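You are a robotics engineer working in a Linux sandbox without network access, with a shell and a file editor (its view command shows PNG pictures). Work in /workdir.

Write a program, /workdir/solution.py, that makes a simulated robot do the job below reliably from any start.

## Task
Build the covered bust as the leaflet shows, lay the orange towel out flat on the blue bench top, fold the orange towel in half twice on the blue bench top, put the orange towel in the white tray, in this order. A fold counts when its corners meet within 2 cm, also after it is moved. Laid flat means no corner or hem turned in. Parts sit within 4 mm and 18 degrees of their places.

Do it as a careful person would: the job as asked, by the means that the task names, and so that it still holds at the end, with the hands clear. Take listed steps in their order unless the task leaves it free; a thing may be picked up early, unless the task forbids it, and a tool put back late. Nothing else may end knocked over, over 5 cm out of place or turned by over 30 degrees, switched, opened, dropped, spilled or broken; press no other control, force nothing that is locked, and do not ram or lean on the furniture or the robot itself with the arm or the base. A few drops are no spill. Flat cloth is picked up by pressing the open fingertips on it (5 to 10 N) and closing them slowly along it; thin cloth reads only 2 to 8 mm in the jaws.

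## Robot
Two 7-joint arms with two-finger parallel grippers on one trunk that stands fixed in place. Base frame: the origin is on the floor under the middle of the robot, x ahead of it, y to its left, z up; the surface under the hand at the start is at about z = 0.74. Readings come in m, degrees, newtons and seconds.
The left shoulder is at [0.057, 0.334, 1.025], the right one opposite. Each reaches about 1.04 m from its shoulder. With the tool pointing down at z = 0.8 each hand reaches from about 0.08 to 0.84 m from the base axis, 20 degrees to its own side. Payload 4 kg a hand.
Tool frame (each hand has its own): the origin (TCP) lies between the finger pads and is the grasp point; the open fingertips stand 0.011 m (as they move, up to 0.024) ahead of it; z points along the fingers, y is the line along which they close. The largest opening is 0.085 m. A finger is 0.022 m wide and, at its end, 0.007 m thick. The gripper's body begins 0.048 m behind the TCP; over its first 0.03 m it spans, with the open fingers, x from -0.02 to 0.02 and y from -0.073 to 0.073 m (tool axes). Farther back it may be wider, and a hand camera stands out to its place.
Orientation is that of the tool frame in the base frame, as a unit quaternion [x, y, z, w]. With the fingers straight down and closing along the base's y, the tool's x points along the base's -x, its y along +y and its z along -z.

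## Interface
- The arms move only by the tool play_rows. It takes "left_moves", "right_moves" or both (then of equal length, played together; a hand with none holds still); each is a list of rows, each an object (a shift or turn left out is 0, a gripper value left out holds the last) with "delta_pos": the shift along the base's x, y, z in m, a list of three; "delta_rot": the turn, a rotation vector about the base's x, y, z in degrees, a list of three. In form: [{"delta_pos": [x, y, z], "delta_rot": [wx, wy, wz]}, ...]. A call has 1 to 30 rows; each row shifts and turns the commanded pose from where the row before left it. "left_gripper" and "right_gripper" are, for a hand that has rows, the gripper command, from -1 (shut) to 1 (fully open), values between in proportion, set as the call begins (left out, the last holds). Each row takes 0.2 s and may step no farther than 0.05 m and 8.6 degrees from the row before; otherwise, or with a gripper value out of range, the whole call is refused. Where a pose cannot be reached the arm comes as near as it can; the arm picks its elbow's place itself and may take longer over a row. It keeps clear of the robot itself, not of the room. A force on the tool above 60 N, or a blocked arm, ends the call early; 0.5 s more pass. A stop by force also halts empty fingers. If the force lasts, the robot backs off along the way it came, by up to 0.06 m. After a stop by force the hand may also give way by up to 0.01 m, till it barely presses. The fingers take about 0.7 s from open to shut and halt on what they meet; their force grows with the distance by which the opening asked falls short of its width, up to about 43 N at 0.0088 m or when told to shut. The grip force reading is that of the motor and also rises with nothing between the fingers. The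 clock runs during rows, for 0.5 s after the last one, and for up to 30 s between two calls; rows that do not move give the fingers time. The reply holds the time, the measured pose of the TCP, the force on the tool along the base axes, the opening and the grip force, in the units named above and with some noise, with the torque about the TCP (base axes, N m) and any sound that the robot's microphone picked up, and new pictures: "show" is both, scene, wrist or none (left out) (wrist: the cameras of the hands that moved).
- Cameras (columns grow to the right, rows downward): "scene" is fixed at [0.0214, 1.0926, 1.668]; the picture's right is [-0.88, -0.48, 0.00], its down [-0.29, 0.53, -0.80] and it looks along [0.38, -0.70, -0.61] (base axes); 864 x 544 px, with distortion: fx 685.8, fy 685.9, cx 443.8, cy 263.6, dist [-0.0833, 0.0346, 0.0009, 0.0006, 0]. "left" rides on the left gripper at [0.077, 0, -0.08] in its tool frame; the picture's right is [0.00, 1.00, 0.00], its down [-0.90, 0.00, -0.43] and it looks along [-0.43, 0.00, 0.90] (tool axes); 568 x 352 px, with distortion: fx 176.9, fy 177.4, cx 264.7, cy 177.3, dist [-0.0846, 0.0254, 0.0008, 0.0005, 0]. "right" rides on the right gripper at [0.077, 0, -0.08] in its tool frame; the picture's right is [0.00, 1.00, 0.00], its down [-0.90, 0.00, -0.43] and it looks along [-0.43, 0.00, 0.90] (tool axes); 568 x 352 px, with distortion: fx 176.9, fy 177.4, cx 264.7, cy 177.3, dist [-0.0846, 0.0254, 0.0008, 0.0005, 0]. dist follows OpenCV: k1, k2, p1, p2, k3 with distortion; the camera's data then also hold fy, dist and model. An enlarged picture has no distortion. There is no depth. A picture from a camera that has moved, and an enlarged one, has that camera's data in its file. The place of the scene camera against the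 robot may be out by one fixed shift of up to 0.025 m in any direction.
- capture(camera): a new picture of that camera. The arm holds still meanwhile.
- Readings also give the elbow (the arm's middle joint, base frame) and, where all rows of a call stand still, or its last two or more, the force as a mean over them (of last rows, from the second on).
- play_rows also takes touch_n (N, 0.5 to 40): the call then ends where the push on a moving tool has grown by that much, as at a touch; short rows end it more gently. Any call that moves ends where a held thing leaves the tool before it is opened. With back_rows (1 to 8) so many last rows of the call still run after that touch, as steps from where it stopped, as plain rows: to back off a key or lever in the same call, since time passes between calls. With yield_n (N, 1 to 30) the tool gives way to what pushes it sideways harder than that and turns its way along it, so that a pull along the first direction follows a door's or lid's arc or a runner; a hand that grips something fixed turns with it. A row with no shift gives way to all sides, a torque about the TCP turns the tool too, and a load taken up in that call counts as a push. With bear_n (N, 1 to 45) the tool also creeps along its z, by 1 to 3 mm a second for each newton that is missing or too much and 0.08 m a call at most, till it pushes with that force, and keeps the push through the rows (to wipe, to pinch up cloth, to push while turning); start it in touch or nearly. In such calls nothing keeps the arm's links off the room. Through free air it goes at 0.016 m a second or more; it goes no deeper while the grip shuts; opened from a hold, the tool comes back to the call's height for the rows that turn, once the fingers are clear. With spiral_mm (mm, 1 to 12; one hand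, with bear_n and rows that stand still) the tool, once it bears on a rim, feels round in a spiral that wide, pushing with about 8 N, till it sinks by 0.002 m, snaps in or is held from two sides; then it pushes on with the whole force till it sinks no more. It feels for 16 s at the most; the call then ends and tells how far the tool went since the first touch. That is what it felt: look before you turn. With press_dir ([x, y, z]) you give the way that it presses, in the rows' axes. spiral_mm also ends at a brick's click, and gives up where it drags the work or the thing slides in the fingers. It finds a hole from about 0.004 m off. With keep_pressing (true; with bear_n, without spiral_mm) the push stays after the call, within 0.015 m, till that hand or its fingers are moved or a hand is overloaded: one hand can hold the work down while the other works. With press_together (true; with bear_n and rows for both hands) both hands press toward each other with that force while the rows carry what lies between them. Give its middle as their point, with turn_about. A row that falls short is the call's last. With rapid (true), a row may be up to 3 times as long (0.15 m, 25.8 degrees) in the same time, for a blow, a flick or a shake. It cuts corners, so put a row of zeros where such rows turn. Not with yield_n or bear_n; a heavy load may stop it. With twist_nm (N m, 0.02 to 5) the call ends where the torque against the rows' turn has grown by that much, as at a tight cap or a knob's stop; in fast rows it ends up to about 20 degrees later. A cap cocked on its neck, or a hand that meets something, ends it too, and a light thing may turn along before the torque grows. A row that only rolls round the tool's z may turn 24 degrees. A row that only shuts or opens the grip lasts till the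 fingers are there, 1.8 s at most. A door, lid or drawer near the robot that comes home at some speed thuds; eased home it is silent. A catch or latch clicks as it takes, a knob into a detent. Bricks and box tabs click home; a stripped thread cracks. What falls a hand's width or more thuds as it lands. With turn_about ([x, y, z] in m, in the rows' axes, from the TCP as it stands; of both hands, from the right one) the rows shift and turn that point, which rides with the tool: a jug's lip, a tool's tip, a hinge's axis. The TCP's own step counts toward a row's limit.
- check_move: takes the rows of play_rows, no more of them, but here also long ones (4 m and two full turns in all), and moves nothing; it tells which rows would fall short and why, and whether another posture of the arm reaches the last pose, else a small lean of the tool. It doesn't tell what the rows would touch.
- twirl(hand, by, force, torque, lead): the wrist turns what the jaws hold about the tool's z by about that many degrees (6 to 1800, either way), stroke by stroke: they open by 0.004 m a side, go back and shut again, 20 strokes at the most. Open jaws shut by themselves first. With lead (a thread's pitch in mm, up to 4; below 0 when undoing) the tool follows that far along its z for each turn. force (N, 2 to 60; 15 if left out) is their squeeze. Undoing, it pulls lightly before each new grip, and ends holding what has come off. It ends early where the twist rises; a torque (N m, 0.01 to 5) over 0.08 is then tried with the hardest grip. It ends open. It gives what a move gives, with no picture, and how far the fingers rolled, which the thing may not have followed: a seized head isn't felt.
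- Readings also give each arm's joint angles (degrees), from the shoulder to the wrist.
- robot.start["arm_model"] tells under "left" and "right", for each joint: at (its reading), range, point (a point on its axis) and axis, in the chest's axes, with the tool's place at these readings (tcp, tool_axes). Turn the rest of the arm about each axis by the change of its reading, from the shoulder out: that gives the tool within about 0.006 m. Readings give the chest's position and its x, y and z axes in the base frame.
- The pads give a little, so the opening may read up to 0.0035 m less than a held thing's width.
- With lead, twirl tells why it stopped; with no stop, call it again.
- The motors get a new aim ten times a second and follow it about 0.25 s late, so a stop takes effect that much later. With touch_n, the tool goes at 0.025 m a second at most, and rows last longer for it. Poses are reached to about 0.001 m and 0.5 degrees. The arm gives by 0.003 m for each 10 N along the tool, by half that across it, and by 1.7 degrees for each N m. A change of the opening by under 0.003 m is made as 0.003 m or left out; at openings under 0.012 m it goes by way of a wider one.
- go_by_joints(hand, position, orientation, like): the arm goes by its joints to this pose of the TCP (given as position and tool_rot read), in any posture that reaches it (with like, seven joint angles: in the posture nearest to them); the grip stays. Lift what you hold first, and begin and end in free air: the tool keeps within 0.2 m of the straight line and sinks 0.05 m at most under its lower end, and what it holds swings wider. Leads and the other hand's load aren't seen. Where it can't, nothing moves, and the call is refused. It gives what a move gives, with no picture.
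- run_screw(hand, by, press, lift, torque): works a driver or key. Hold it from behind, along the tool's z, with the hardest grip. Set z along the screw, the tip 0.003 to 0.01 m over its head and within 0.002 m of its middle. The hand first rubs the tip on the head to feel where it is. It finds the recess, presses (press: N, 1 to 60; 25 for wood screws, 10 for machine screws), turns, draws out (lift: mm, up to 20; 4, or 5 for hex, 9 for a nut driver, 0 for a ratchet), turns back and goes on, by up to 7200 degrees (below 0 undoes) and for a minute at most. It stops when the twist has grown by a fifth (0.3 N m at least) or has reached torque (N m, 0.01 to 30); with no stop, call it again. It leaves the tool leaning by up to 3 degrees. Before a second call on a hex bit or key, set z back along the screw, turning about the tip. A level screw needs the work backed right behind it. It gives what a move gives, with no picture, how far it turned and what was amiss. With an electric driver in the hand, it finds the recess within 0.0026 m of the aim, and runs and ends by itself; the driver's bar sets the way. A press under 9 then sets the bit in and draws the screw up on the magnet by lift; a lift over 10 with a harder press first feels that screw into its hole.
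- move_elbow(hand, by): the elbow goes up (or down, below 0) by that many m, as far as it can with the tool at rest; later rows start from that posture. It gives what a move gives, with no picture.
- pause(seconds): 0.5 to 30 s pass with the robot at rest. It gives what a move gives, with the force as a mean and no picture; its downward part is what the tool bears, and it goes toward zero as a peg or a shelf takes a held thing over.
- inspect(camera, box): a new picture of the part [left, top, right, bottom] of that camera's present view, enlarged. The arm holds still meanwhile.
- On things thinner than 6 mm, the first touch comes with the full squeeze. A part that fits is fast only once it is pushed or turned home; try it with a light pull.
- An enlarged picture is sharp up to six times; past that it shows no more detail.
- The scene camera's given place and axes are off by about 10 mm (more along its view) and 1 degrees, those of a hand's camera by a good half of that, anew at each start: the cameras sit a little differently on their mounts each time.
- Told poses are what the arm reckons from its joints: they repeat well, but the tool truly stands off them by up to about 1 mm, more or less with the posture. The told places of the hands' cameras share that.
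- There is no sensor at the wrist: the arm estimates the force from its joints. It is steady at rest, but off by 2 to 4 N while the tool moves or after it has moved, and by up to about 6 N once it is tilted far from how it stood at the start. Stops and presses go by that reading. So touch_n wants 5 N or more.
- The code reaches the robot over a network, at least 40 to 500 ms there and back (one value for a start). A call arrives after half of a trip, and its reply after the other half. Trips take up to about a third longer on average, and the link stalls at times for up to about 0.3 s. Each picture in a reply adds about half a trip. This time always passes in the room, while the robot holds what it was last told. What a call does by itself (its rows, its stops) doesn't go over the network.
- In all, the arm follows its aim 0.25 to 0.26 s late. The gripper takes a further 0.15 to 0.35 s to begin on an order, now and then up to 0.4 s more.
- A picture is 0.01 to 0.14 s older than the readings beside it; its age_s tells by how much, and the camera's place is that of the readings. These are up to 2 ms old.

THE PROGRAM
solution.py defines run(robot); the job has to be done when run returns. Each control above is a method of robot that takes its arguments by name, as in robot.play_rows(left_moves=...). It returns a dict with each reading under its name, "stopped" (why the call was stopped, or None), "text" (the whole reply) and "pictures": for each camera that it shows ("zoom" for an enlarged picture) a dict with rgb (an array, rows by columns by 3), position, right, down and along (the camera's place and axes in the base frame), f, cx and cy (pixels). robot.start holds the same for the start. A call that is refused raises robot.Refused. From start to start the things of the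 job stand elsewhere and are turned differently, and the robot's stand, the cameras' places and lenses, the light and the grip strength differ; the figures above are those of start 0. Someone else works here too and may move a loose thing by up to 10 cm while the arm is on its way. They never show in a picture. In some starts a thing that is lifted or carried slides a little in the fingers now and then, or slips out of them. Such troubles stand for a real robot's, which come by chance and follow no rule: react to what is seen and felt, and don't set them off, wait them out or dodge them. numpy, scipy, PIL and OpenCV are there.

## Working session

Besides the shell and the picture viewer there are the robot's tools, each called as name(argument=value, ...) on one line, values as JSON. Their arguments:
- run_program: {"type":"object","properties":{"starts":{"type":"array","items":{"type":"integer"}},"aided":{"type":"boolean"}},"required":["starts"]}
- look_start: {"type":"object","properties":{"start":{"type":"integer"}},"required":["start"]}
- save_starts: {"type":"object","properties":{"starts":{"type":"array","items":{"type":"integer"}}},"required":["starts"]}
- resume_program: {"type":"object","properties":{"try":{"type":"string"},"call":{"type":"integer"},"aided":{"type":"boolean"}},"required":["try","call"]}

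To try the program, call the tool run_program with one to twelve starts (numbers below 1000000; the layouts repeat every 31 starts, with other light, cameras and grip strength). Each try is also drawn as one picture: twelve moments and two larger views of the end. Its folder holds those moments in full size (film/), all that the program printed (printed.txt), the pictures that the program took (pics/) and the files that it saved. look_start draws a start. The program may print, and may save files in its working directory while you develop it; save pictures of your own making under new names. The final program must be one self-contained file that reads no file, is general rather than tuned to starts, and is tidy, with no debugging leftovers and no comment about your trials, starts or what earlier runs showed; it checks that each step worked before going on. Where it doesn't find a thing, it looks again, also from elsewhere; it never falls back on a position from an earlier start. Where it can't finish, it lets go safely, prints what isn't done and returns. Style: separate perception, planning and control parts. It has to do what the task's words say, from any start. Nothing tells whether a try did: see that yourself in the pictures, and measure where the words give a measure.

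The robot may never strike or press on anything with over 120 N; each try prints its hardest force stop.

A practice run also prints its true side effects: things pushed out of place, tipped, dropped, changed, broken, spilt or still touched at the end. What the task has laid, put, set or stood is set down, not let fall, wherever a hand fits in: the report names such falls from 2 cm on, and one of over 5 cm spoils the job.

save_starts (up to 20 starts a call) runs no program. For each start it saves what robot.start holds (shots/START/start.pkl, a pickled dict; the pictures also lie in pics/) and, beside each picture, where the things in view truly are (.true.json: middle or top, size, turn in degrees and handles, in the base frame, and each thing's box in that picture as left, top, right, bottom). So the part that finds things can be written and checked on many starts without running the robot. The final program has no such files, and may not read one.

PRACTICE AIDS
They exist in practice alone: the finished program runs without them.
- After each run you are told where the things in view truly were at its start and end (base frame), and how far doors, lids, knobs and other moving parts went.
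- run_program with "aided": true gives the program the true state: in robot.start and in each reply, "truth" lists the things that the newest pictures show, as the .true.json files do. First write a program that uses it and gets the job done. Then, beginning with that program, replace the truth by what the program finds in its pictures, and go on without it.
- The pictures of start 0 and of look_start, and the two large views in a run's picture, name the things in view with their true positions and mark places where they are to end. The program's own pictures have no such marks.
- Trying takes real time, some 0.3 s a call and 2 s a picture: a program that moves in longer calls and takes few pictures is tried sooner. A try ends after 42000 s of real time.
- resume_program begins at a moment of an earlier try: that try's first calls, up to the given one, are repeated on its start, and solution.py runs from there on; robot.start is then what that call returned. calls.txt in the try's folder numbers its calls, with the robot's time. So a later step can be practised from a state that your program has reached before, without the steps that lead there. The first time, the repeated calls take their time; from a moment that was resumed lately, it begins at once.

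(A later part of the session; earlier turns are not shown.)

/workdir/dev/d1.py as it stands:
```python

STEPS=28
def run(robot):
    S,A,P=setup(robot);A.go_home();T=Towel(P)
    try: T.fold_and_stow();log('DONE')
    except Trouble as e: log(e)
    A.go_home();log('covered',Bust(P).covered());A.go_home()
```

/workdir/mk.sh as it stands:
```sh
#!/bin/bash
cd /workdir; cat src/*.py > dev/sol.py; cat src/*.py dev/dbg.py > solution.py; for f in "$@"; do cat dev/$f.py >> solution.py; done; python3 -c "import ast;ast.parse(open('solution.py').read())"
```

```bash
cd /workdir && cat src/45_cloth_plan.py
```

```text
# ======================================================================================
# Planning: pinches of the towel and the paths that lay it
# ======================================================================================

PINCH_OPENING = 0.038
PINCH_DEPTH = 0.035
PINCH_INSET = 0.013
HEM_MARGIN = 0.05
STROKE = 0.045
SHUT_FINGERTIP = 0.0238
LEANS = [np.zeros(2)] + [lean * direction(angle) for lean in range(6, 37, 6) for angle in range(0, 360, 30)]
# spot: where the fingers meet; inward: from the edge into the cloth, where only the outer finger is to move, else zero
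Pinch = namedtuple("Pinch", "spot inward opening", defaults=(np.zeros(2), PINCH_OPENING))
# front: the x of the bench's front edge; middle: the y about which the towel is laid; columns: what stands round it
Site = namedtuple("Site", "front middle columns")


def find_site(front, columns):
    """The strip of the bench, from its front edge on, that has room for the open towel and suits both arms best.

    Tall things are given a wider berth than low ones.
    """
    beside = columns[columns[:, 0] - columns[:, 2] < front + TOWEL_WIDTH + 0.02]
    middles = np.arange(-0.3, 0.2, 0.005)
    gaps = np.abs(middles[:, None] - beside[:, 1]) - beside[:, 2] - TOWEL_LENGTH / 2 - 0.2 * (beside[:, 3] - BENCH_Z)
    middle = middles[np.argmax(np.minimum(gaps.min(axis=1, initial=1.0), 0.04) - 0.1 * np.abs(middles))]
    return Site(front, middle, columns + np.outer(np.where(columns[:, 3] > BENCH_Z + 0.1, 0.008, 0.002), [0, 0, 1, 1]))


def fingertips_at(spot, attitude, height=0.0):
    """The waypoint that puts the lowest edge of the fingertips at that spot and height."""
    along = tool_rotation(attitude).apply(UP)
    return at_height(spot, height + 0.011 * np.linalg.norm(along[:2])) - along * SHUT_FINGERTIP, attitude


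def hand_over(hand, spot, height, yaw, site, lean=(0.0, 0.0)):
    """The waypoint with the fingertips there, leaned further if a tall neighbour or the arm's length asks for it."""
    azimuth = heading(spot - SHOULDER[hand][:2])
    yaw = azimuth + SIDE[hand] * np.clip(SIDE[hand] * (yaw - azimuth), 20, 305)
    tall = site.columns[site.columns[:, 3] > BENCH_Z + 0.1]
    options = []
    for extra in LEANS:
        attitude = leaned_to_reach(hand, *fingertips_at(spot, np.r_[yaw, lean + extra], height))[1]
        waypoint = fingertips_at(spot, attitude, height)
        lacking = max(0.012 - clearance(waypoint, hand_balls(PINCH_OPENING), tall), 0)
        options.append((lacking + 0.0002 * np.linalg.norm(attitude[1:] - lean), waypoint))
        if min(cost for cost, _ in options) <= 0.0002 * np.linalg.norm(extra) or len(options) == 1 and not lacking:
            break
    return min(options, key=lambda option: option[0])[1]


def open_fingers(pinch, waypoint):
    """Where the hand comes down for the pinch that ends at the waypoint."""
    return shifted(waypoint, -pinch.inward * pinch.opening / 2)


def approaches(holds):
    """Paths from high above down to where the open fingers are about to touch; holds are {hand: (pinch, waypoint)}."""
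    return {hand: [leaned_to_reach(hand, *raised(open_fingers(*hold), by)) for by in (0.24, 0.11, 0.04, 0.007)]
            for hand, hold in holds.items()}


def pinch_waypoints(hand, pinch, site):
    """The ways (cost, waypoint) in which the hand can make the pinch with both fingertips level."""
    for turn, pitch in product((90, -90), range(-40, 41, 8)):
        yaw = heading(pinch.inward) + turn
        waypoint = fingertips_at(pinch.spot, unwound(hand, at_height(pinch.spot, 0), np.r_[yaw, pitch * direction(yaw)]))
        start = open_fingers(pinch, waypoint)
        if workable({hand: [start, raised(start, 0.05), raised(waypoint, 0.002)]}, site.columns, pinch.opening):
            yield abs(pitch) / 8, waypoint


def corner_pinch(corner, hem=None):
    """A pinch across the corner's tip, or else square to that one of its hems."""
    if hem is None:
        inward = unit(corner.hems.sum(axis=0))
        return Pinch(corner.tip + (PINCH_DEPTH + 0.008) * inward, inward)
    along, other = corner.hems[hem], corner.hems[1 - hem]
    inward = unit(other - (other @ along) * along)
    return Pinch(corner.tip + PINCH_INSET * along + PINCH_DEPTH * other, inward)


def on_the_bench(pinch, site):
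    return min(pinch.spot[0], pinch.spot[0] - pinch.opening * pinch.inward[0]) > site.front + 0.007


def hem_pinches(cloth):
    """Pairs of pinches (worth, pinches, short) on what may be one hem: at both its corners, or at one and farther along."""
    for one, two in combinations(cloth.corners, 2):
        length, line = np.linalg.norm(two.tip - one.tip), unit(two.tip - one.tip)
        hems = np.argmax(one.hems @ line), np.argmin(two.hems @ line)
        askew = np.degrees(np.arccos(np.clip([one.hems[hems[0]] @ line, -two.hems[hems[1]] @ line], -1, 1)))
        short = hems[0] == one.striped, hems[1] == two.striped
        full = TOWEL_WIDTH if short[0] else TOWEL_LENGTH
        worth = (np.sqrt(one.score * two.score) * np.exp(-(askew @ askew) / 50 ** 2)
                 * np.interp(length / full, [0.5, 0.7, 0.9, 1.04, 1.1], [0, 0.6, 1, 1, 0])
                 * (0.1 if short[0] != short[1] else 0.7 if short[0] else 1) * (1 if hems[0] != hems[1] else 0.5))
        yield worth, [corner_pinch(one, hems[0]), corner_pinch(two, hems[1])], any(short)
    for corner, hem in product(cloth.corners, (0, 1)):
        points = cloth.hem_from(corner, hem)
        length = np.linalg.norm(points[-1] - corner.tip)
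        if length > 0.14:
            first = corner_pinch(corner, hem)
            inward = turned(unit(points[-1] - points[-6]), 90)
            inward *= np.sign(inward @ first.inward)
            worth = corner.score * np.interp(length, [0.14, 0.25], [0.28, 0.38])
            yield worth, [first, Pinch(points[-3] + PINCH_DEPTH * inward, inward)], hem == corner.striped


def long_side_pinches(cloth):
    """Pairs of pinches (worth, pinches, short) at the ends of the near and the far side of a towel that lies open."""
    for side, inward in ((0, cloth.box.axes[0]), (2, -cloth.box.axes[0])):
        gaps, points = cloth.shortfall(side), np.linspace(*cloth.box.corners[side:side + 2], 25)
        ends = np.argmin(gaps[:3] + [0, 0.007, 0.014]), 24 - np.argmin(gaps[:-4:-1] + [0, 0.007, 0.014])
        along = unit(points[-1] - points[0])
        tips = [cloth.outline[np.linalg.norm(cloth.outline - points[end], axis=1).argmin()] for end in ends]
        yield (1 - 8 * (gaps[0] + gaps[-1]),
               [Pinch(tip + way * PINCH_INSET * along + PINCH_DEPTH * inward, inward) for tip, way in zip(tips, (1, -1))], False)


def gap_between(waypoints):
    """The least gap between the two hands."""
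    balls = hand_balls(PINCH_OPENING)
    left, right = (position + tool_rotation(attitude).apply(balls[:, :3]) for position, attitude in waypoints)
    return (np.linalg.norm(left[:, None] - right, axis=2) - balls[:, 3] - balls[:, 3:]).min()


def hoisting_paths(holds, site):
    """Paths that take two pinches up and side by side, with the pads facing the robot."""
    left, right = (holds[hand][0].spot for hand in SIDE)
    span, swing = np.linalg.norm(left - right), wrap(90 - heading(left - right))
    start, end = (left + right) / 2, np.array([site.front + 0.1, site.middle])
    paths = {hand: [] for hand in SIDE}
    for (hand, side), share in product(SIDE.items(), np.linspace(0, 1, 5)):
        pinch, (_, attitude) = holds[hand]
        turn = swing + wrap(-heading(pinch.inward) - swing, 180)
        spot = start + share * (end - start) + side * span / 2 * direction(90 - (1 - share) * swing)
        paths[hand].append(hand_over(hand, spot, 0.08 + 0.24 * share, attitude[0] + share * turn, site, (1 - share) * attitude[1:]))
    return paths


def two_hand_holds(pinches, site):
    """Holds of two pinches and the hoisting paths on from them, the handiest first."""
    options = []
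    for order in (pinches, pinches[::-1]):
        crossing = abs(wrap(heading(order[0].spot - order[1].spot) - 90))
        for ways in product(*(pinch_waypoints(hand, pinch, site) for hand, pinch in zip(SIDE, order))):
            gap = gap_between([waypoint for _, waypoint in ways])
            if crossing < 115 and gap > 0.012:
                holds = {hand: (pinch, waypoint) for hand, pinch, (_, waypoint) in zip(SIDE, order, ways)}
                options.append((sum(cost for cost, _ in ways) + crossing / 30 - 50 * min(gap, 0.06), holds))
    for _, holds in sorted(options, key=lambda option: option[0]):
        paths = hoisting_paths(holds, site)
        if workable(paths, site.columns, PINCH_OPENING) and min(map(gap_between, zip(*paths.values()))) > 0.012:
            yield holds, paths


def paths_across_front(site, span, yaws, course, skew=0.0):
    """Paths of the two hands side by side through a course of (distance from the front edge, height)."""
    return {hand: [hand_over(hand, [site.front + ahead, site.middle] + side * span / 2 * direction(90 + skew),
                             height, yaws[hand] + skew, site) for ahead, height in course] for hand, side in SIDE.items()}


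def forward_paths(site, span, yaws):
    """Paths that lay a hanging sheet by drawing it up over the bench's front edge."""
    beyond = site.columns[np.abs(site.columns[:, 1] - site.middle) < span / 2 + 0.02]
    end = min(HEM_MARGIN + TOWEL_WIDTH - PINCH_DEPTH, beyond[:, 0].min(initial=2.0) - site.front - 0.04)
    for back, aside in product((0, 0.015), (0, 0.015, 0.03)):
        course = [(-0.045, 0.28), (-0.045, 0.09), (0.035, 0.04), (0.14, 0.03), (end - back - 0.03, 0.02), (end - back, 0.005)]
        paths = paths_across_front(site._replace(middle=site.middle - aside), span, yaws, course)
        if workable(paths, site.columns, PINCH_OPENING):
            break
    return paths


def sideways_paths(site, span, yaws, inward):
    """Paths (and their way along y) that swing a hanging sheet round and lay it across the bench, the best first."""
    x = site.front + HEM_MARGIN + PINCH_INSET + max(span, 0.2) / 2
    course = [(0.5, -0.08, 0.37), (0.9, -0.17, 0.37), (1, -0.18, 0.33), (1, -0.11, 0.27), (1, 0, 0.16), (1, 0.12, 0.03), (1, 0.165, 0.005)]
    options = sorted(product((90, -90, 65, -65), (1, -1), (15, 30, 40)),
                     key=lambda option: option[2] - abs(option[0]) + option[1] * (20 * turned(inward, option[0])[1] - 3))
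    for swing, way, lean in options:
        paths = {hand: [hand_over(hand, [x, site.middle + way * ahead] + side * span / 2 * direction(90 + share * swing),
                                  height, yaws[hand] + share * swing, site, (0, -side * share * lean))
                        for share, ahead, height in course] for hand, side in SIDE.items()}
        if workable(paths, site.columns, PINCH_OPENING):
            yield paths, way


def trailing_path(hand, start, middle, site):
    """The path that hangs the towel from one pinch and then lays it across the bench toward the hand's own side."""
    yaw, x = SIDE[hand] * 180, site.front + 0.14
    end = site.middle + (0.27 if hand == "left" else -0.16)
    above = [(middle + start[0][:2]) / 2, (middle + [x, site.middle]) / 2]
    return [raised(start, 0.1), hand_over(hand, above[0], 0.22, (2 * start[1][0] + yaw) / 3, site),
            hand_over(hand, above[1], 0.4, (start[1][0] + 2 * yaw) / 3, site),
            *(hand_over(hand, np.array([x, end - SIDE[hand] * back]), height, yaw, site)
              for back, height in ((0.43, 0.45), (0.42, 0.4), (0.35, 0.32), (0.2, 0.16), (0.07, 0.03), (0, 0.005)))]


def lone_pinches(cloth, deeper):
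    """Pinches (worth, pinch) by which to hang the towel from one hand; those at its own corners are worth most."""
    pinches = [(corner.score, corner_pinch(corner)) for corner in cloth.corners]
    for point in cloth.outline[::40]:
        inward = unit(cloth.middle - point)
        pinches.append((np.linalg.norm(cloth.middle - point) - 0.3, Pinch(point + PINCH_DEPTH * inward, inward)))
    return [(worth, Pinch(spot + 1.3 * deeper * inward, inward, opening + deeper)) for worth, (spot, inward, opening) in pinches]


def one_hand_holds(pinches, site):
    """Holds of one hand for those pinches, the best first."""
    options = []
    for (worth, pinch), hand in product(pinches, SIDE):
        for cost, waypoint in pinch_waypoints(hand, pinch, site):
            trails = SIDE[hand] * turned(pinch.inward, SIDE[hand] * 180 - waypoint[1][0])[1] < 0
            options.append((cost - 10 * worth - 2 * trails, {hand: (pinch, waypoint)}))
    return [holds for _, holds in sorted(options, key=lambda option: option[0])]


def smoothing_drag(cloth, site, suspect, tried):
    """A drag of the open towel away from its worst side, which unrolls what is turned under there; or None.

    Returns that side and, for each hand, the waypoint at which it presses and its shift. The suspect side goes first.
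    """
    corners, axes, sides = cloth.box
    lacking = np.maximum([TOWEL_WIDTH, TOWEL_LENGTH] - sides, 0)
    missing = {side: cloth.shortfall(side).max() + lacking[side % 2] for side in {0, 1, 2, 3} - tried}
    for side in sorted(missing, key=lambda side: 0.003 * (side % 2) - 0.008 * (side == suspect) - missing[side]):
        way, leading = axes[side % 2] * (1 if side < 2 else -1), corners[[side - 2, side - 1]]
        aims = dict(zip(SIDE, leading[np.argsort(-leading[:, 1])]))
        if side % 2:
            aims = {"left" if way[1] > 0 else "right": leading.mean(axis=0)}
        for length in np.arange(np.clip(2 * missing[side], 0.035, 0.07), 0.02, -0.01) if missing[side] > 0.008 else ():
            drags = {}
            for hand, aim in aims.items():
                aim = aim + [max(site.front + 0.017 - aim[0] - length * way[0], 0), 0]
                waypoint = hand_over(hand, cloth.nearest_inside(aim, 0.014), 0, SIDE[hand] * 90, site)
                drags[hand] = waypoint, length * way + 0.004 * SIDE[hand] * axes[1]
            if workable({hand: [start, shifted(start, by)] for hand, (start, by) in drags.items()}, site.columns, 0.012, 0.008):
                return side, drags
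    return None


# ======================================================================================
# Planning: the folds and the way into the tray
# ======================================================================================
# Several layers are taken together by their faces, with a nearly level hand, where they overhang the bench's edge.

OVERHANG = 0.024  # more than this droops
EDGE_OPENING = 0.06
LEVEL_Y = -0.063  # where the right hand can point straight ahead, with its wrist between the shoulder and the mast
TWO_LAYERS, FOUR_LAYERS = 0.0019, 0.0036  # the least that they read in the jaws
# spot: of the fingertips; bearing: where the fingers point; roll: of the hand about that; lean: from the vertical
Slant = namedtuple("Slant", "spot bearing roll lean")


def pad_at(slant, height, opening=0.0):
    """The right hand's waypoint that has the tip of its lower finger at that height.

    The hand is steeper where its wrist would come near the mast or the shoulder, and pitched forward where the arm is too short.
    """
    reach = np.interp(opening, [0, 0.02, 0.04, 0.06, 0.085], [SHUT_FINGERTIP, 0.0232, 0.0215, 0.018, 0.011])
    lean, pitch = slant.lean, 0
    for _ in range(40):
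        attitude = np.r_[slant.bearing + slant.roll, lean * direction(slant.bearing) + [pitch, 0]]
        _, across, along = tool_rotation(attitude).as_matrix().T
        position = at_height(slant.spot, height) - reach * along + np.sign(across[2]) * across * opening / 2
        wrist = shoulder_to_wrist("right", position, attitude)
        lean -= np.linalg.norm((SHOULDER["right"] + wrist)[:2] - MAST) < 0.105 or np.linalg.norm(wrist) < 0.262
        pitch += np.linalg.norm(wrist) > 0.7
    return position, attitude


def backed_off(slant, by):
    return slant._replace(spot=slant.spot - by * direction(slant.bearing))


def edge_approach(slant):
    """The open right hand's path from above, down in front of the overhanging cloth and in under it."""
    upright = at_height([slant.spot[0] + 0.04, -0.12], 0.25), np.array([-90.0, 0, 0])
    return [upright] + [pad_at(slant._replace(spot=slant.spot + [-back, 0.005]), height, EDGE_OPENING)
                        for back, height in ((0.02, 0.14), (0.035, 0.012), (0.018, -0.026), (-0.004, -0.026))]


def folding_site(site, tray):
    """The site moved left, to where the level right hand is clear of its own shoulder and of the tray."""
    return site._replace(middle=max(0.04, -1.0 if tray is None else tray[1] + 0.35))


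def first_fold(cloth, site):
    """The holds at the ends of the towel's middle line, and the paths that hang both halves and draw them onto the bench.

    They end askew, with only the near left corner beyond the bench's edge.
    """
    corners, _ = cloth.quadrilateral
    ends = {"left": corners[[0, 3]].mean(axis=0), "right": corners[[1, 2]].mean(axis=0)}
    along, inset, skew = unit(ends["left"] - ends["right"]), 0.0105, 7
    span, yaws = np.linalg.norm(ends["left"] - ends["right"]) - 2 * inset, {hand: 90 * side for hand, side in SIDE.items()}
    hang = paths_across_front(site, span, yaws, [(-0.045, 0.16), (-0.045, 0.05), (0.02, 0.025)])
    lay = paths_across_front(site, span, yaws, [(0.111 - OVERHANG, 0.02), (0.136 - OVERHANG, 0.008)], skew)
    holds, paths = {}, {}
    for hand, side in SIDE.items():
        spot = ends[hand] - side * inset * along + 0.002 * turned(along, 90)  # the upper half lies inside the bend
        holds[hand] = Pinch(spot, opening=0.04), hand_over(hand, spot, 0, heading(along) - 90 + yaws[hand], site)
        paths[hand] = [raised(holds[hand][1], 0.16), *hang[hand], *lay[hand]]
    return holds, paths


def second_fold(strip, held, site):
    """The right hand's slants at the start and end of the turn of the strip's left half, and both hands' paths.

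    The left hand is at the held waypoint, on the first crease; the right takes the open corner. Each turns half round.
    """
    left_end, right_end = strip.near_corners()
    along = unit(left_end - right_end)
    ahead = turned(along, -90)

    def mirrored(spot):
        return spot - (2 * spot - left_end - right_end) @ along * along

    start = Slant(np.array([site.front - 0.013, left_end[1] - 0.008]), 30, 90, 72)
    end = Slant(mirrored(start.spot) - 0.01 * along + 0.002 * ahead, 2 * heading(ahead) - start.bearing, -90, 75)
    crease = held[0][:2] + SHUT_FINGERTIP * tool_rotation(held[1]).apply(UP)[:2]
    paths = {hand: [] for hand in SIDE}
    # share of the way, share of the turn, height, and how far the left hand leans toward its camera
    for share, turn, height, pitch in ((0.08, 0.12, 0.031, 5), (0.25, 0.32, 0.074, 15), (0.45, 0.5, 0.09, 23), (0.6, 0.65, 0.068, 25),
                                       (0.75, 0.79, 0.045, 25), (0.92, 0.95, 0.02, 14), (1, 1, 0.01, 8)):
        slant = Slant(*(first + share * (last - first) for first, last in zip(start, end)))
        paths["right"].append(pad_at(slant._replace(roll=90 - 180 * turn), height + 0.003))
        spot = crease + share * (mirrored(crease) - crease) - (0.002 * share + 0.005 * np.sin(np.pi * share)) * ahead
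        yaw = held[1][0] + 178 * turn
        paths["left"].append(hand_over("left", spot, height + 0.006, yaw, site, pitch * direction(yaw)))
    return start, end, paths


def slide_to(packet, goal, turn, site):
    """The right hand's press on the middle of the folded towel, and its shift and turn from there."""
    middle = packet.box.corners.mean(axis=0)
    return hand_over("right", middle, -0.002, -90 - turn, site), goal - middle, turn


def slide_to_edge(packet, crease, site):
    """The next slide toward having the folded towel's second crease overhang the bench's edge; None if it does.

    The towel is turned well inside the edge.
    """
    middle, turn = packet.box.corners.mean(axis=0), wrap(180 - heading(packet.axis_near(crease)))
    if 0.02 < site.front - packet.nearest_x(middle[1]) < 0.04 and abs(middle[1] - LEVEL_Y) < 0.015 and abs(turn) < 10:
        return None
    ahead = 0.13 if abs(turn) > 12 else TOWEL_LENGTH / 4 - OVERHANG - 0.004
    return slide_to(packet, np.array([site.front + ahead, LEVEL_Y]), turn, site)


def low_viewpoint(spot):
    """The right hand's waypoint for a low view of the spot, toward the robot's left."""
    return viewpoint(at_height(spot, 0), [-270, 0, 45], 0.3, 12)


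def stowing(packet, tray, site):
    """The right hand's slant where it takes the folded towel by its crease, and its path from there into the tray.

    The towel is hung up, turned half round, let down in front of the bench, and drawn up over its edge and the tray's near rim.
    """
    start = Slant(np.array([site.front - 0.011, packet.tips[:2, 1].mean()]), heading(packet.box.axes[0]), -90, 72)
    end, edge = Slant(tray[:2], tray[2], -270, 0), (site.front - tray[0]) / direction(tray[2])[0]
    rise = [pad_at(start._replace(spot=start.spot + [ahead, 0], lean=lean), height)
            for ahead, lean, height in ((0.008, 55, 0.06), (0.03, 25, 0.14), (0.01, 0, 0.215))]
    lay = [pad_at(backed_off(end, -ahead), height) for ahead, height in
           ((edge - 0.05, 0.215), (edge - 0.045, 0.085), (-0.08, 0.07), (0.03, 0.03), (0.06, 0.011))]
    return start, rise + lay
```

```bash
cd /workdir && cat src/30_cloth.py
```

```text
# ======================================================================================
# Perception: the towel
# ======================================================================================

TOWEL_WIDTH, TOWEL_LENGTH = 0.274, 0.375  # the stripes run beside the short hems
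STRIPES = np.repeat(np.float32([0, 1, 0, 1, 0]), [12, 18, 13, 18, 12])  # their lightness, each half millimetre across
STRIPES_INSET = 0.0415  # from the hem to the middle of the pair
# hems: the directions of the two edges that leave the tip; striped: which of them has the stripes beside it;
# score: how much it looks like one of the towel's own corners rather than the end of a fold
Corner = namedtuple("Corner", "tip hems striped score")
Box = namedtuple("Box", "corners axes sides")  # corners: near left, near right, far right, far left


class Cloth:
    """The towel's outline and stripes, as a view from above shows them."""

    def __init__(self, view, near, height=0.002):
        self.view, self.height = view, height
        self.grid = grid = Grid(near[:2] - 0.35, near[:2] + 0.35, 0.001)
        orange, stripes = (grid.draw(view, view.shows(material, 1), height) for material in ("cloth", "stripe"))
        body = cv2.morphologyEx(orange, cv2.MORPH_OPEN, grid.disc(0.008))
        orange &= cv2.dilate(cv2.morphologyEx(body, cv2.MORPH_CLOSE, grid.disc(0.045)), grid.disc(0.01))
        banded = orange | stripes & cv2.morphologyEx(orange, cv2.MORPH_CLOSE, grid.disc(0.09))
        patches = contours_of(cv2.medianBlur(cv2.morphologyEx(banded, cv2.MORPH_CLOSE, disc(5)), 3))
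        patch = max(patches, key=cv2.contourArea, default=np.zeros((1, 1, 2), np.int32))
        self.mask = cv2.fillPoly(np.zeros_like(orange), [patch], 1)
        self.stripes = self.mask & stripes
        self.outline = grid.outline(patch)
        self.area = self.mask.sum() * grid.cell ** 2
        self.middle = grid.spots(self.mask).mean(axis=0)
        in_sight = cv2.erode(grid.draw(view, np.ones(view.rgb.shape[:2], np.uint8), height), disc(9), borderValue=0)
        self.whole = bool(grid.sample(in_sight, self.outline).all())

    def edge(self, index, way, start, end):
        """The outline's points between those distances from one of its points, going that way round."""
        points = self.outline[(index + way * np.arange(int(2 * end / self.grid.cell))) % len(self.outline)]
        far = np.maximum.accumulate(np.linalg.norm(points - points[0], axis=1))
        return points[(far >= min(start, far[-1])) & (far <= end)]

    @cached_property
    def corners(self):
        """The points of the outline, the likest to one of the towel's own corners first."""
        ahead, behind = (np.roll(self.outline, steps, axis=0) for steps in (-18, 18))
        bulge = np.linalg.norm((ahead + behind) / 2 - self.outline, axis=1) * self.grid.sample(self.mask, (ahead + behind) / 2)
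        peaks = np.nonzero((bulge > 0.007) & (bulge == maximum_filter1d(bulge, 31, mode="wrap")))[0]
        peaks = peaks[np.diff(peaks, prepend=-9) > 8]
        return sorted(map(self.corner_at, peaks), key=lambda corner: -corner.score)

    def corner_at(self, index):
        tip = self.outline[index]
        edges = [self.edge(index, way, 0.004, 0.026) for way in (1, -1)]
        hems = np.array([unit(edge[len(edge) // 2:].mean(axis=0) - edge[:len(edge) // 2 + 1].mean(axis=0)) for edge in edges])
        bend = np.degrees(np.arccos(np.clip(hems[0] @ hems[1], -1, 1)))
        blunt = 0.0
        if 30 < bend < 150:
            reach = np.linalg.solve(np.c_[hems[0], -hems[1]], edges[1].mean(axis=0) - edges[0].mean(axis=0))[0]
            blunt = np.linalg.norm(edges[0].mean(axis=0) + reach * hems[0] - tip)

        def striped(along, inside):
            spots = np.array(list(product(np.linspace(*along, 12), np.linspace(*inside, 12))))
            return [self.grid.sample(self.stripes, tip + spots @ order).mean() for order in (hems, hems[::-1])]

        crossing = striped((0.022, 0.05), (0.004, 0.022))
        score = (np.exp(-((bend - 90) / 35) ** 2 - (blunt / 0.008) ** 2) * min(max(crossing) / 0.35 + 0.05, 1)
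                 * (1 - min(crossing)) ** 2 * (1 - striped((0.002, 0.018), (0.002, 0.018))[0]) ** 4)
        return Corner(tip, hems, int(np.argmin(crossing)), float(score))

    def hem_from(self, corner, hem):
        """The outline from the corner on for as long as it runs smoothly, and so still is that hem."""
        index = np.linalg.norm(self.outline - corner.tip, axis=1).argmin()
        points = self.edge(index, 1 - 2 * hem, 0, TOWEL_WIDTH)[::6]
        ways = np.array([heading(b - a) for a, b in zip(points, points[3:])]) - heading(corner.hems[hem])
        kinks = (np.abs(wrap(ways[3:] - ways[:-3])) > 28) | (np.abs(wrap(ways[3:])) > 45)
        return points[:np.argmax(np.r_[kinks, True]) + 4]

    @cached_property
    def box(self):
        """The least rectangle round the outline, with its axes (about along x and y) and its sides along them."""
        middle, _, angle = cv2.minAreaRect(self.outline.astype(np.float32))
        axes = turned(np.eye(2), wrap(angle, 90))
        sides = np.ptp(self.outline @ axes.T, axis=0)
        return Box(middle + np.array([[-1, 1], [-1, -1], [1, -1], [1, 1]]) * sides / 2 @ axes, axes, sides)

    def shortfall(self, side):
        """How far the outline stays inside that side of its box (near, right, far, left), along the side."""
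        return cKDTree(self.outline).query(np.linspace(*self.box.corners[[side, (side + 1) % 4]], 25))[0]

    @cached_property
    def tips(self):
        """The points of the outline that are nearest to the corners of its box."""
        return self.outline[cKDTree(self.outline).query(self.box.corners)[1]]

    def nearest_x(self, y):
        """How near to the robot the outline comes at that y."""
        return self.outline[np.abs(self.outline[:, 1] - y) < 0.008, 0].min(initial=1.0)

    def nearest_inside(self, spot, inset):
        """The point nearest to the spot that lies so far inside the outline."""
        spots = self.grid.spots(cv2.distanceTransform(self.mask, cv2.DIST_L2, 5) * self.grid.cell >= inset)
        return spots[np.linalg.norm(spots - spot, axis=1).argmin()]

    @cached_property
    def quadrilateral(self):
        """The four corners in which the outline's straightened sides meet, and how far the outline is off them."""
        corners = self.box.corners
        for _ in range(3):
            gaps = np.array([distance_to_segment(self.outline, a, b) for a, b in zip(corners, np.roll(corners, -1, axis=0))])
            sides = [self.outline[gaps.argmin(axis=0) == side].astype(np.float32) for side in range(4)]
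            if min(map(len, sides)) < 20:
                return corners, np.inf
            lines = [cv2.fitLine(side, cv2.DIST_L1, 0, 1e-4, 1e-4).reshape(2, 2) for side in sides]
            corners = np.array([a[1] + a[0] * np.linalg.lstsq(np.c_[a[0], -b[0]], b[1] - a[1], rcond=None)[0][0]
                                for a, b in zip(lines[-1:] + lines[:-1], lines)])
        return corners, max(gaps.min(axis=0).max(), cKDTree(self.outline).query(corners)[0].max())

    def near_corners(self):
        """The left and right end of the near side as they would lie if level: where its line meets the hems farther in."""
        left, right = self.quadrilateral[0][:2]
        along = unit(left - right)
        ahead, aside = ((self.outline - right) @ np.c_[turned(along, -90), along]).T
        aside = aside[np.abs(ahead - 0.045) < 0.012]
        return right + np.outer([aside.max(), aside.min()], along)

    def lies_flat(self):
        """Whether the outline is the whole towel's rectangle, with its long side across the bench."""
        corners, off = self.quadrilateral
        sides = np.linalg.norm(corners - np.roll(corners, 1, axis=0), axis=1)
        return self.whole and off < 0.012 and np.abs(sides - [TOWEL_WIDTH, TOWEL_LENGTH] * 2).max() < 0.008

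    def lies_open(self):
        """Whether the towel lies across the bench with no more than a hem or a corner turned in."""
        return self.area > 0.84 * TOWEL_WIDTH * TOWEL_LENGTH and np.abs(self.box.sides - [TOWEL_WIDTH, TOWEL_LENGTH]).max() < 0.05

    def axis_near(self, way):
        return max(np.r_[self.box.axes, -self.box.axes], key=lambda axis: axis @ way)

    def overhang(self, end, side):
        """How far the lower layers stand out from the top layer's corner, toward that striped end and that open side.

        The top layer's stripes run to its corner; where they step aside, they are those of a lower layer.
        """
        axes = np.array([self.axis_near(end), self.axis_near(side)])
        outline = (self.outline - self.middle) @ axes.T
        along, across = outline[:, 0].max() + np.arange(-0.1, 0, 0.0005), np.arange(0, 0.1, 0.001)
        green = self.view.sample(self.middle + np.dstack(np.meshgrid(along, across)) @ axes, self.height)[..., 1]
        match = cv2.matchTemplate(green, STRIPES[None], cv2.TM_CCOEFF)
        course, strength = along[match.argmax(axis=1) + len(STRIPES) // 2], match.max(axis=1)
        steps = np.abs(course[4:] - course[:-4]) > 0.0022
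        last = np.argmax(np.r_[steps | (strength[2:-2] < 0.5 * strength[0]), True]) + 2
        corner = np.array([course[max(last - 5, 0)] + STRIPES_INSET, across[last]])
        return outline[(outline > corner - 0.07).all(axis=1)].max(axis=0, initial=0) - corner

    def span(self, way, aside):
        """How far the outline reaches along that way, on the line that runs so far to the left of its middle."""
        along, across = ((self.outline - self.middle) @ np.c_[way, turned(way, 90)]).T
        along = along[np.abs(across - aside) < 0.018]
        return np.ptp(along) if len(along) else 0.0

    def lies_halved(self):
        """Whether the towel lies across the bench, doubled toward the robot, with the upper corners on the lower ones."""
        ahead, left = self.box.axes
        return (self.whole and abs(self.span(left, 0.04) - TOWEL_LENGTH - 0.003) < 0.011
                and all(abs(self.span(ahead, aside) - TOWEL_WIDTH / 2) < 0.01 for aside in (-0.13, 0, 0.06))
                and all(self.overhang(end, -ahead).max() < 0.0115 for end in (left, -left)))

    def lies_quartered(self, creases):
        """Whether the towel lies folded twice, with its creases on those two sides and its four corners together."""
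        side, end = (-self.axis_near(way) for way in creases)
        toward_end = np.sign(turned(side, 90) @ end)
        return (self.whole and all(abs(self.span(end, aside) - TOWEL_LENGTH / 2) < 0.009 for aside in (-0.04, 0.04))
                and -0.011 < self.span(side, 0.065 * toward_end) - TOWEL_WIDTH / 2 < 0.009
                and abs(self.span(side, -0.06 * toward_end) - TOWEL_WIDTH / 2) < 0.018
                and self.overhang(end, side).max() < 0.0115)

    def corner_height(self, creases, view):
        """How high the folded towel's corners stand, by how much farther off a low view over its first crease shows them."""
        side, end = (-self.axis_near(way) for way in creases)
        near, far = (((outline - view.origin[:2]) @ side)[(outline - self.middle) @ end > 0.04].max(initial=0.1)
                     for outline in (self.outline, Cloth(view, self.middle, self.height).outline))
        return (view.origin[2] - BENCH_Z - self.height) * (1 - near / far)

    def still_at(self, view, spot):
        """Whether a later view shows the towel round that spot as this one did."""
        spots = spot + np.array(list(product(np.linspace(-0.035, 0.035, 15), repeat=2)))
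        orange, bare = (self.grid.sample(self.grid.draw(view, mask, 0.004), spots)
                        for mask in (view.shows("cloth"), view.shows("bench") & (view.tone[..., 2] > -0.6)))
        changed = np.where(self.grid.sample(self.mask, spots), bare, orange)
        return changed.mean() < 0.2


def distance_to_segment(points, start, end):
    shares = np.clip((points - start) @ (end - start) / max((end - start) @ (end - start), 1e-12), 0, 1)
    return np.linalg.norm(points - start - shares[:, None] * (end - start), axis=1)
```

```bash
cd /workdir && sed -i 's/^STEPS=28/STEPS=50/' dev/d1.py && ./mk.sh d1 && cp -r src dev/src_v6
```

```text
(no output)
```

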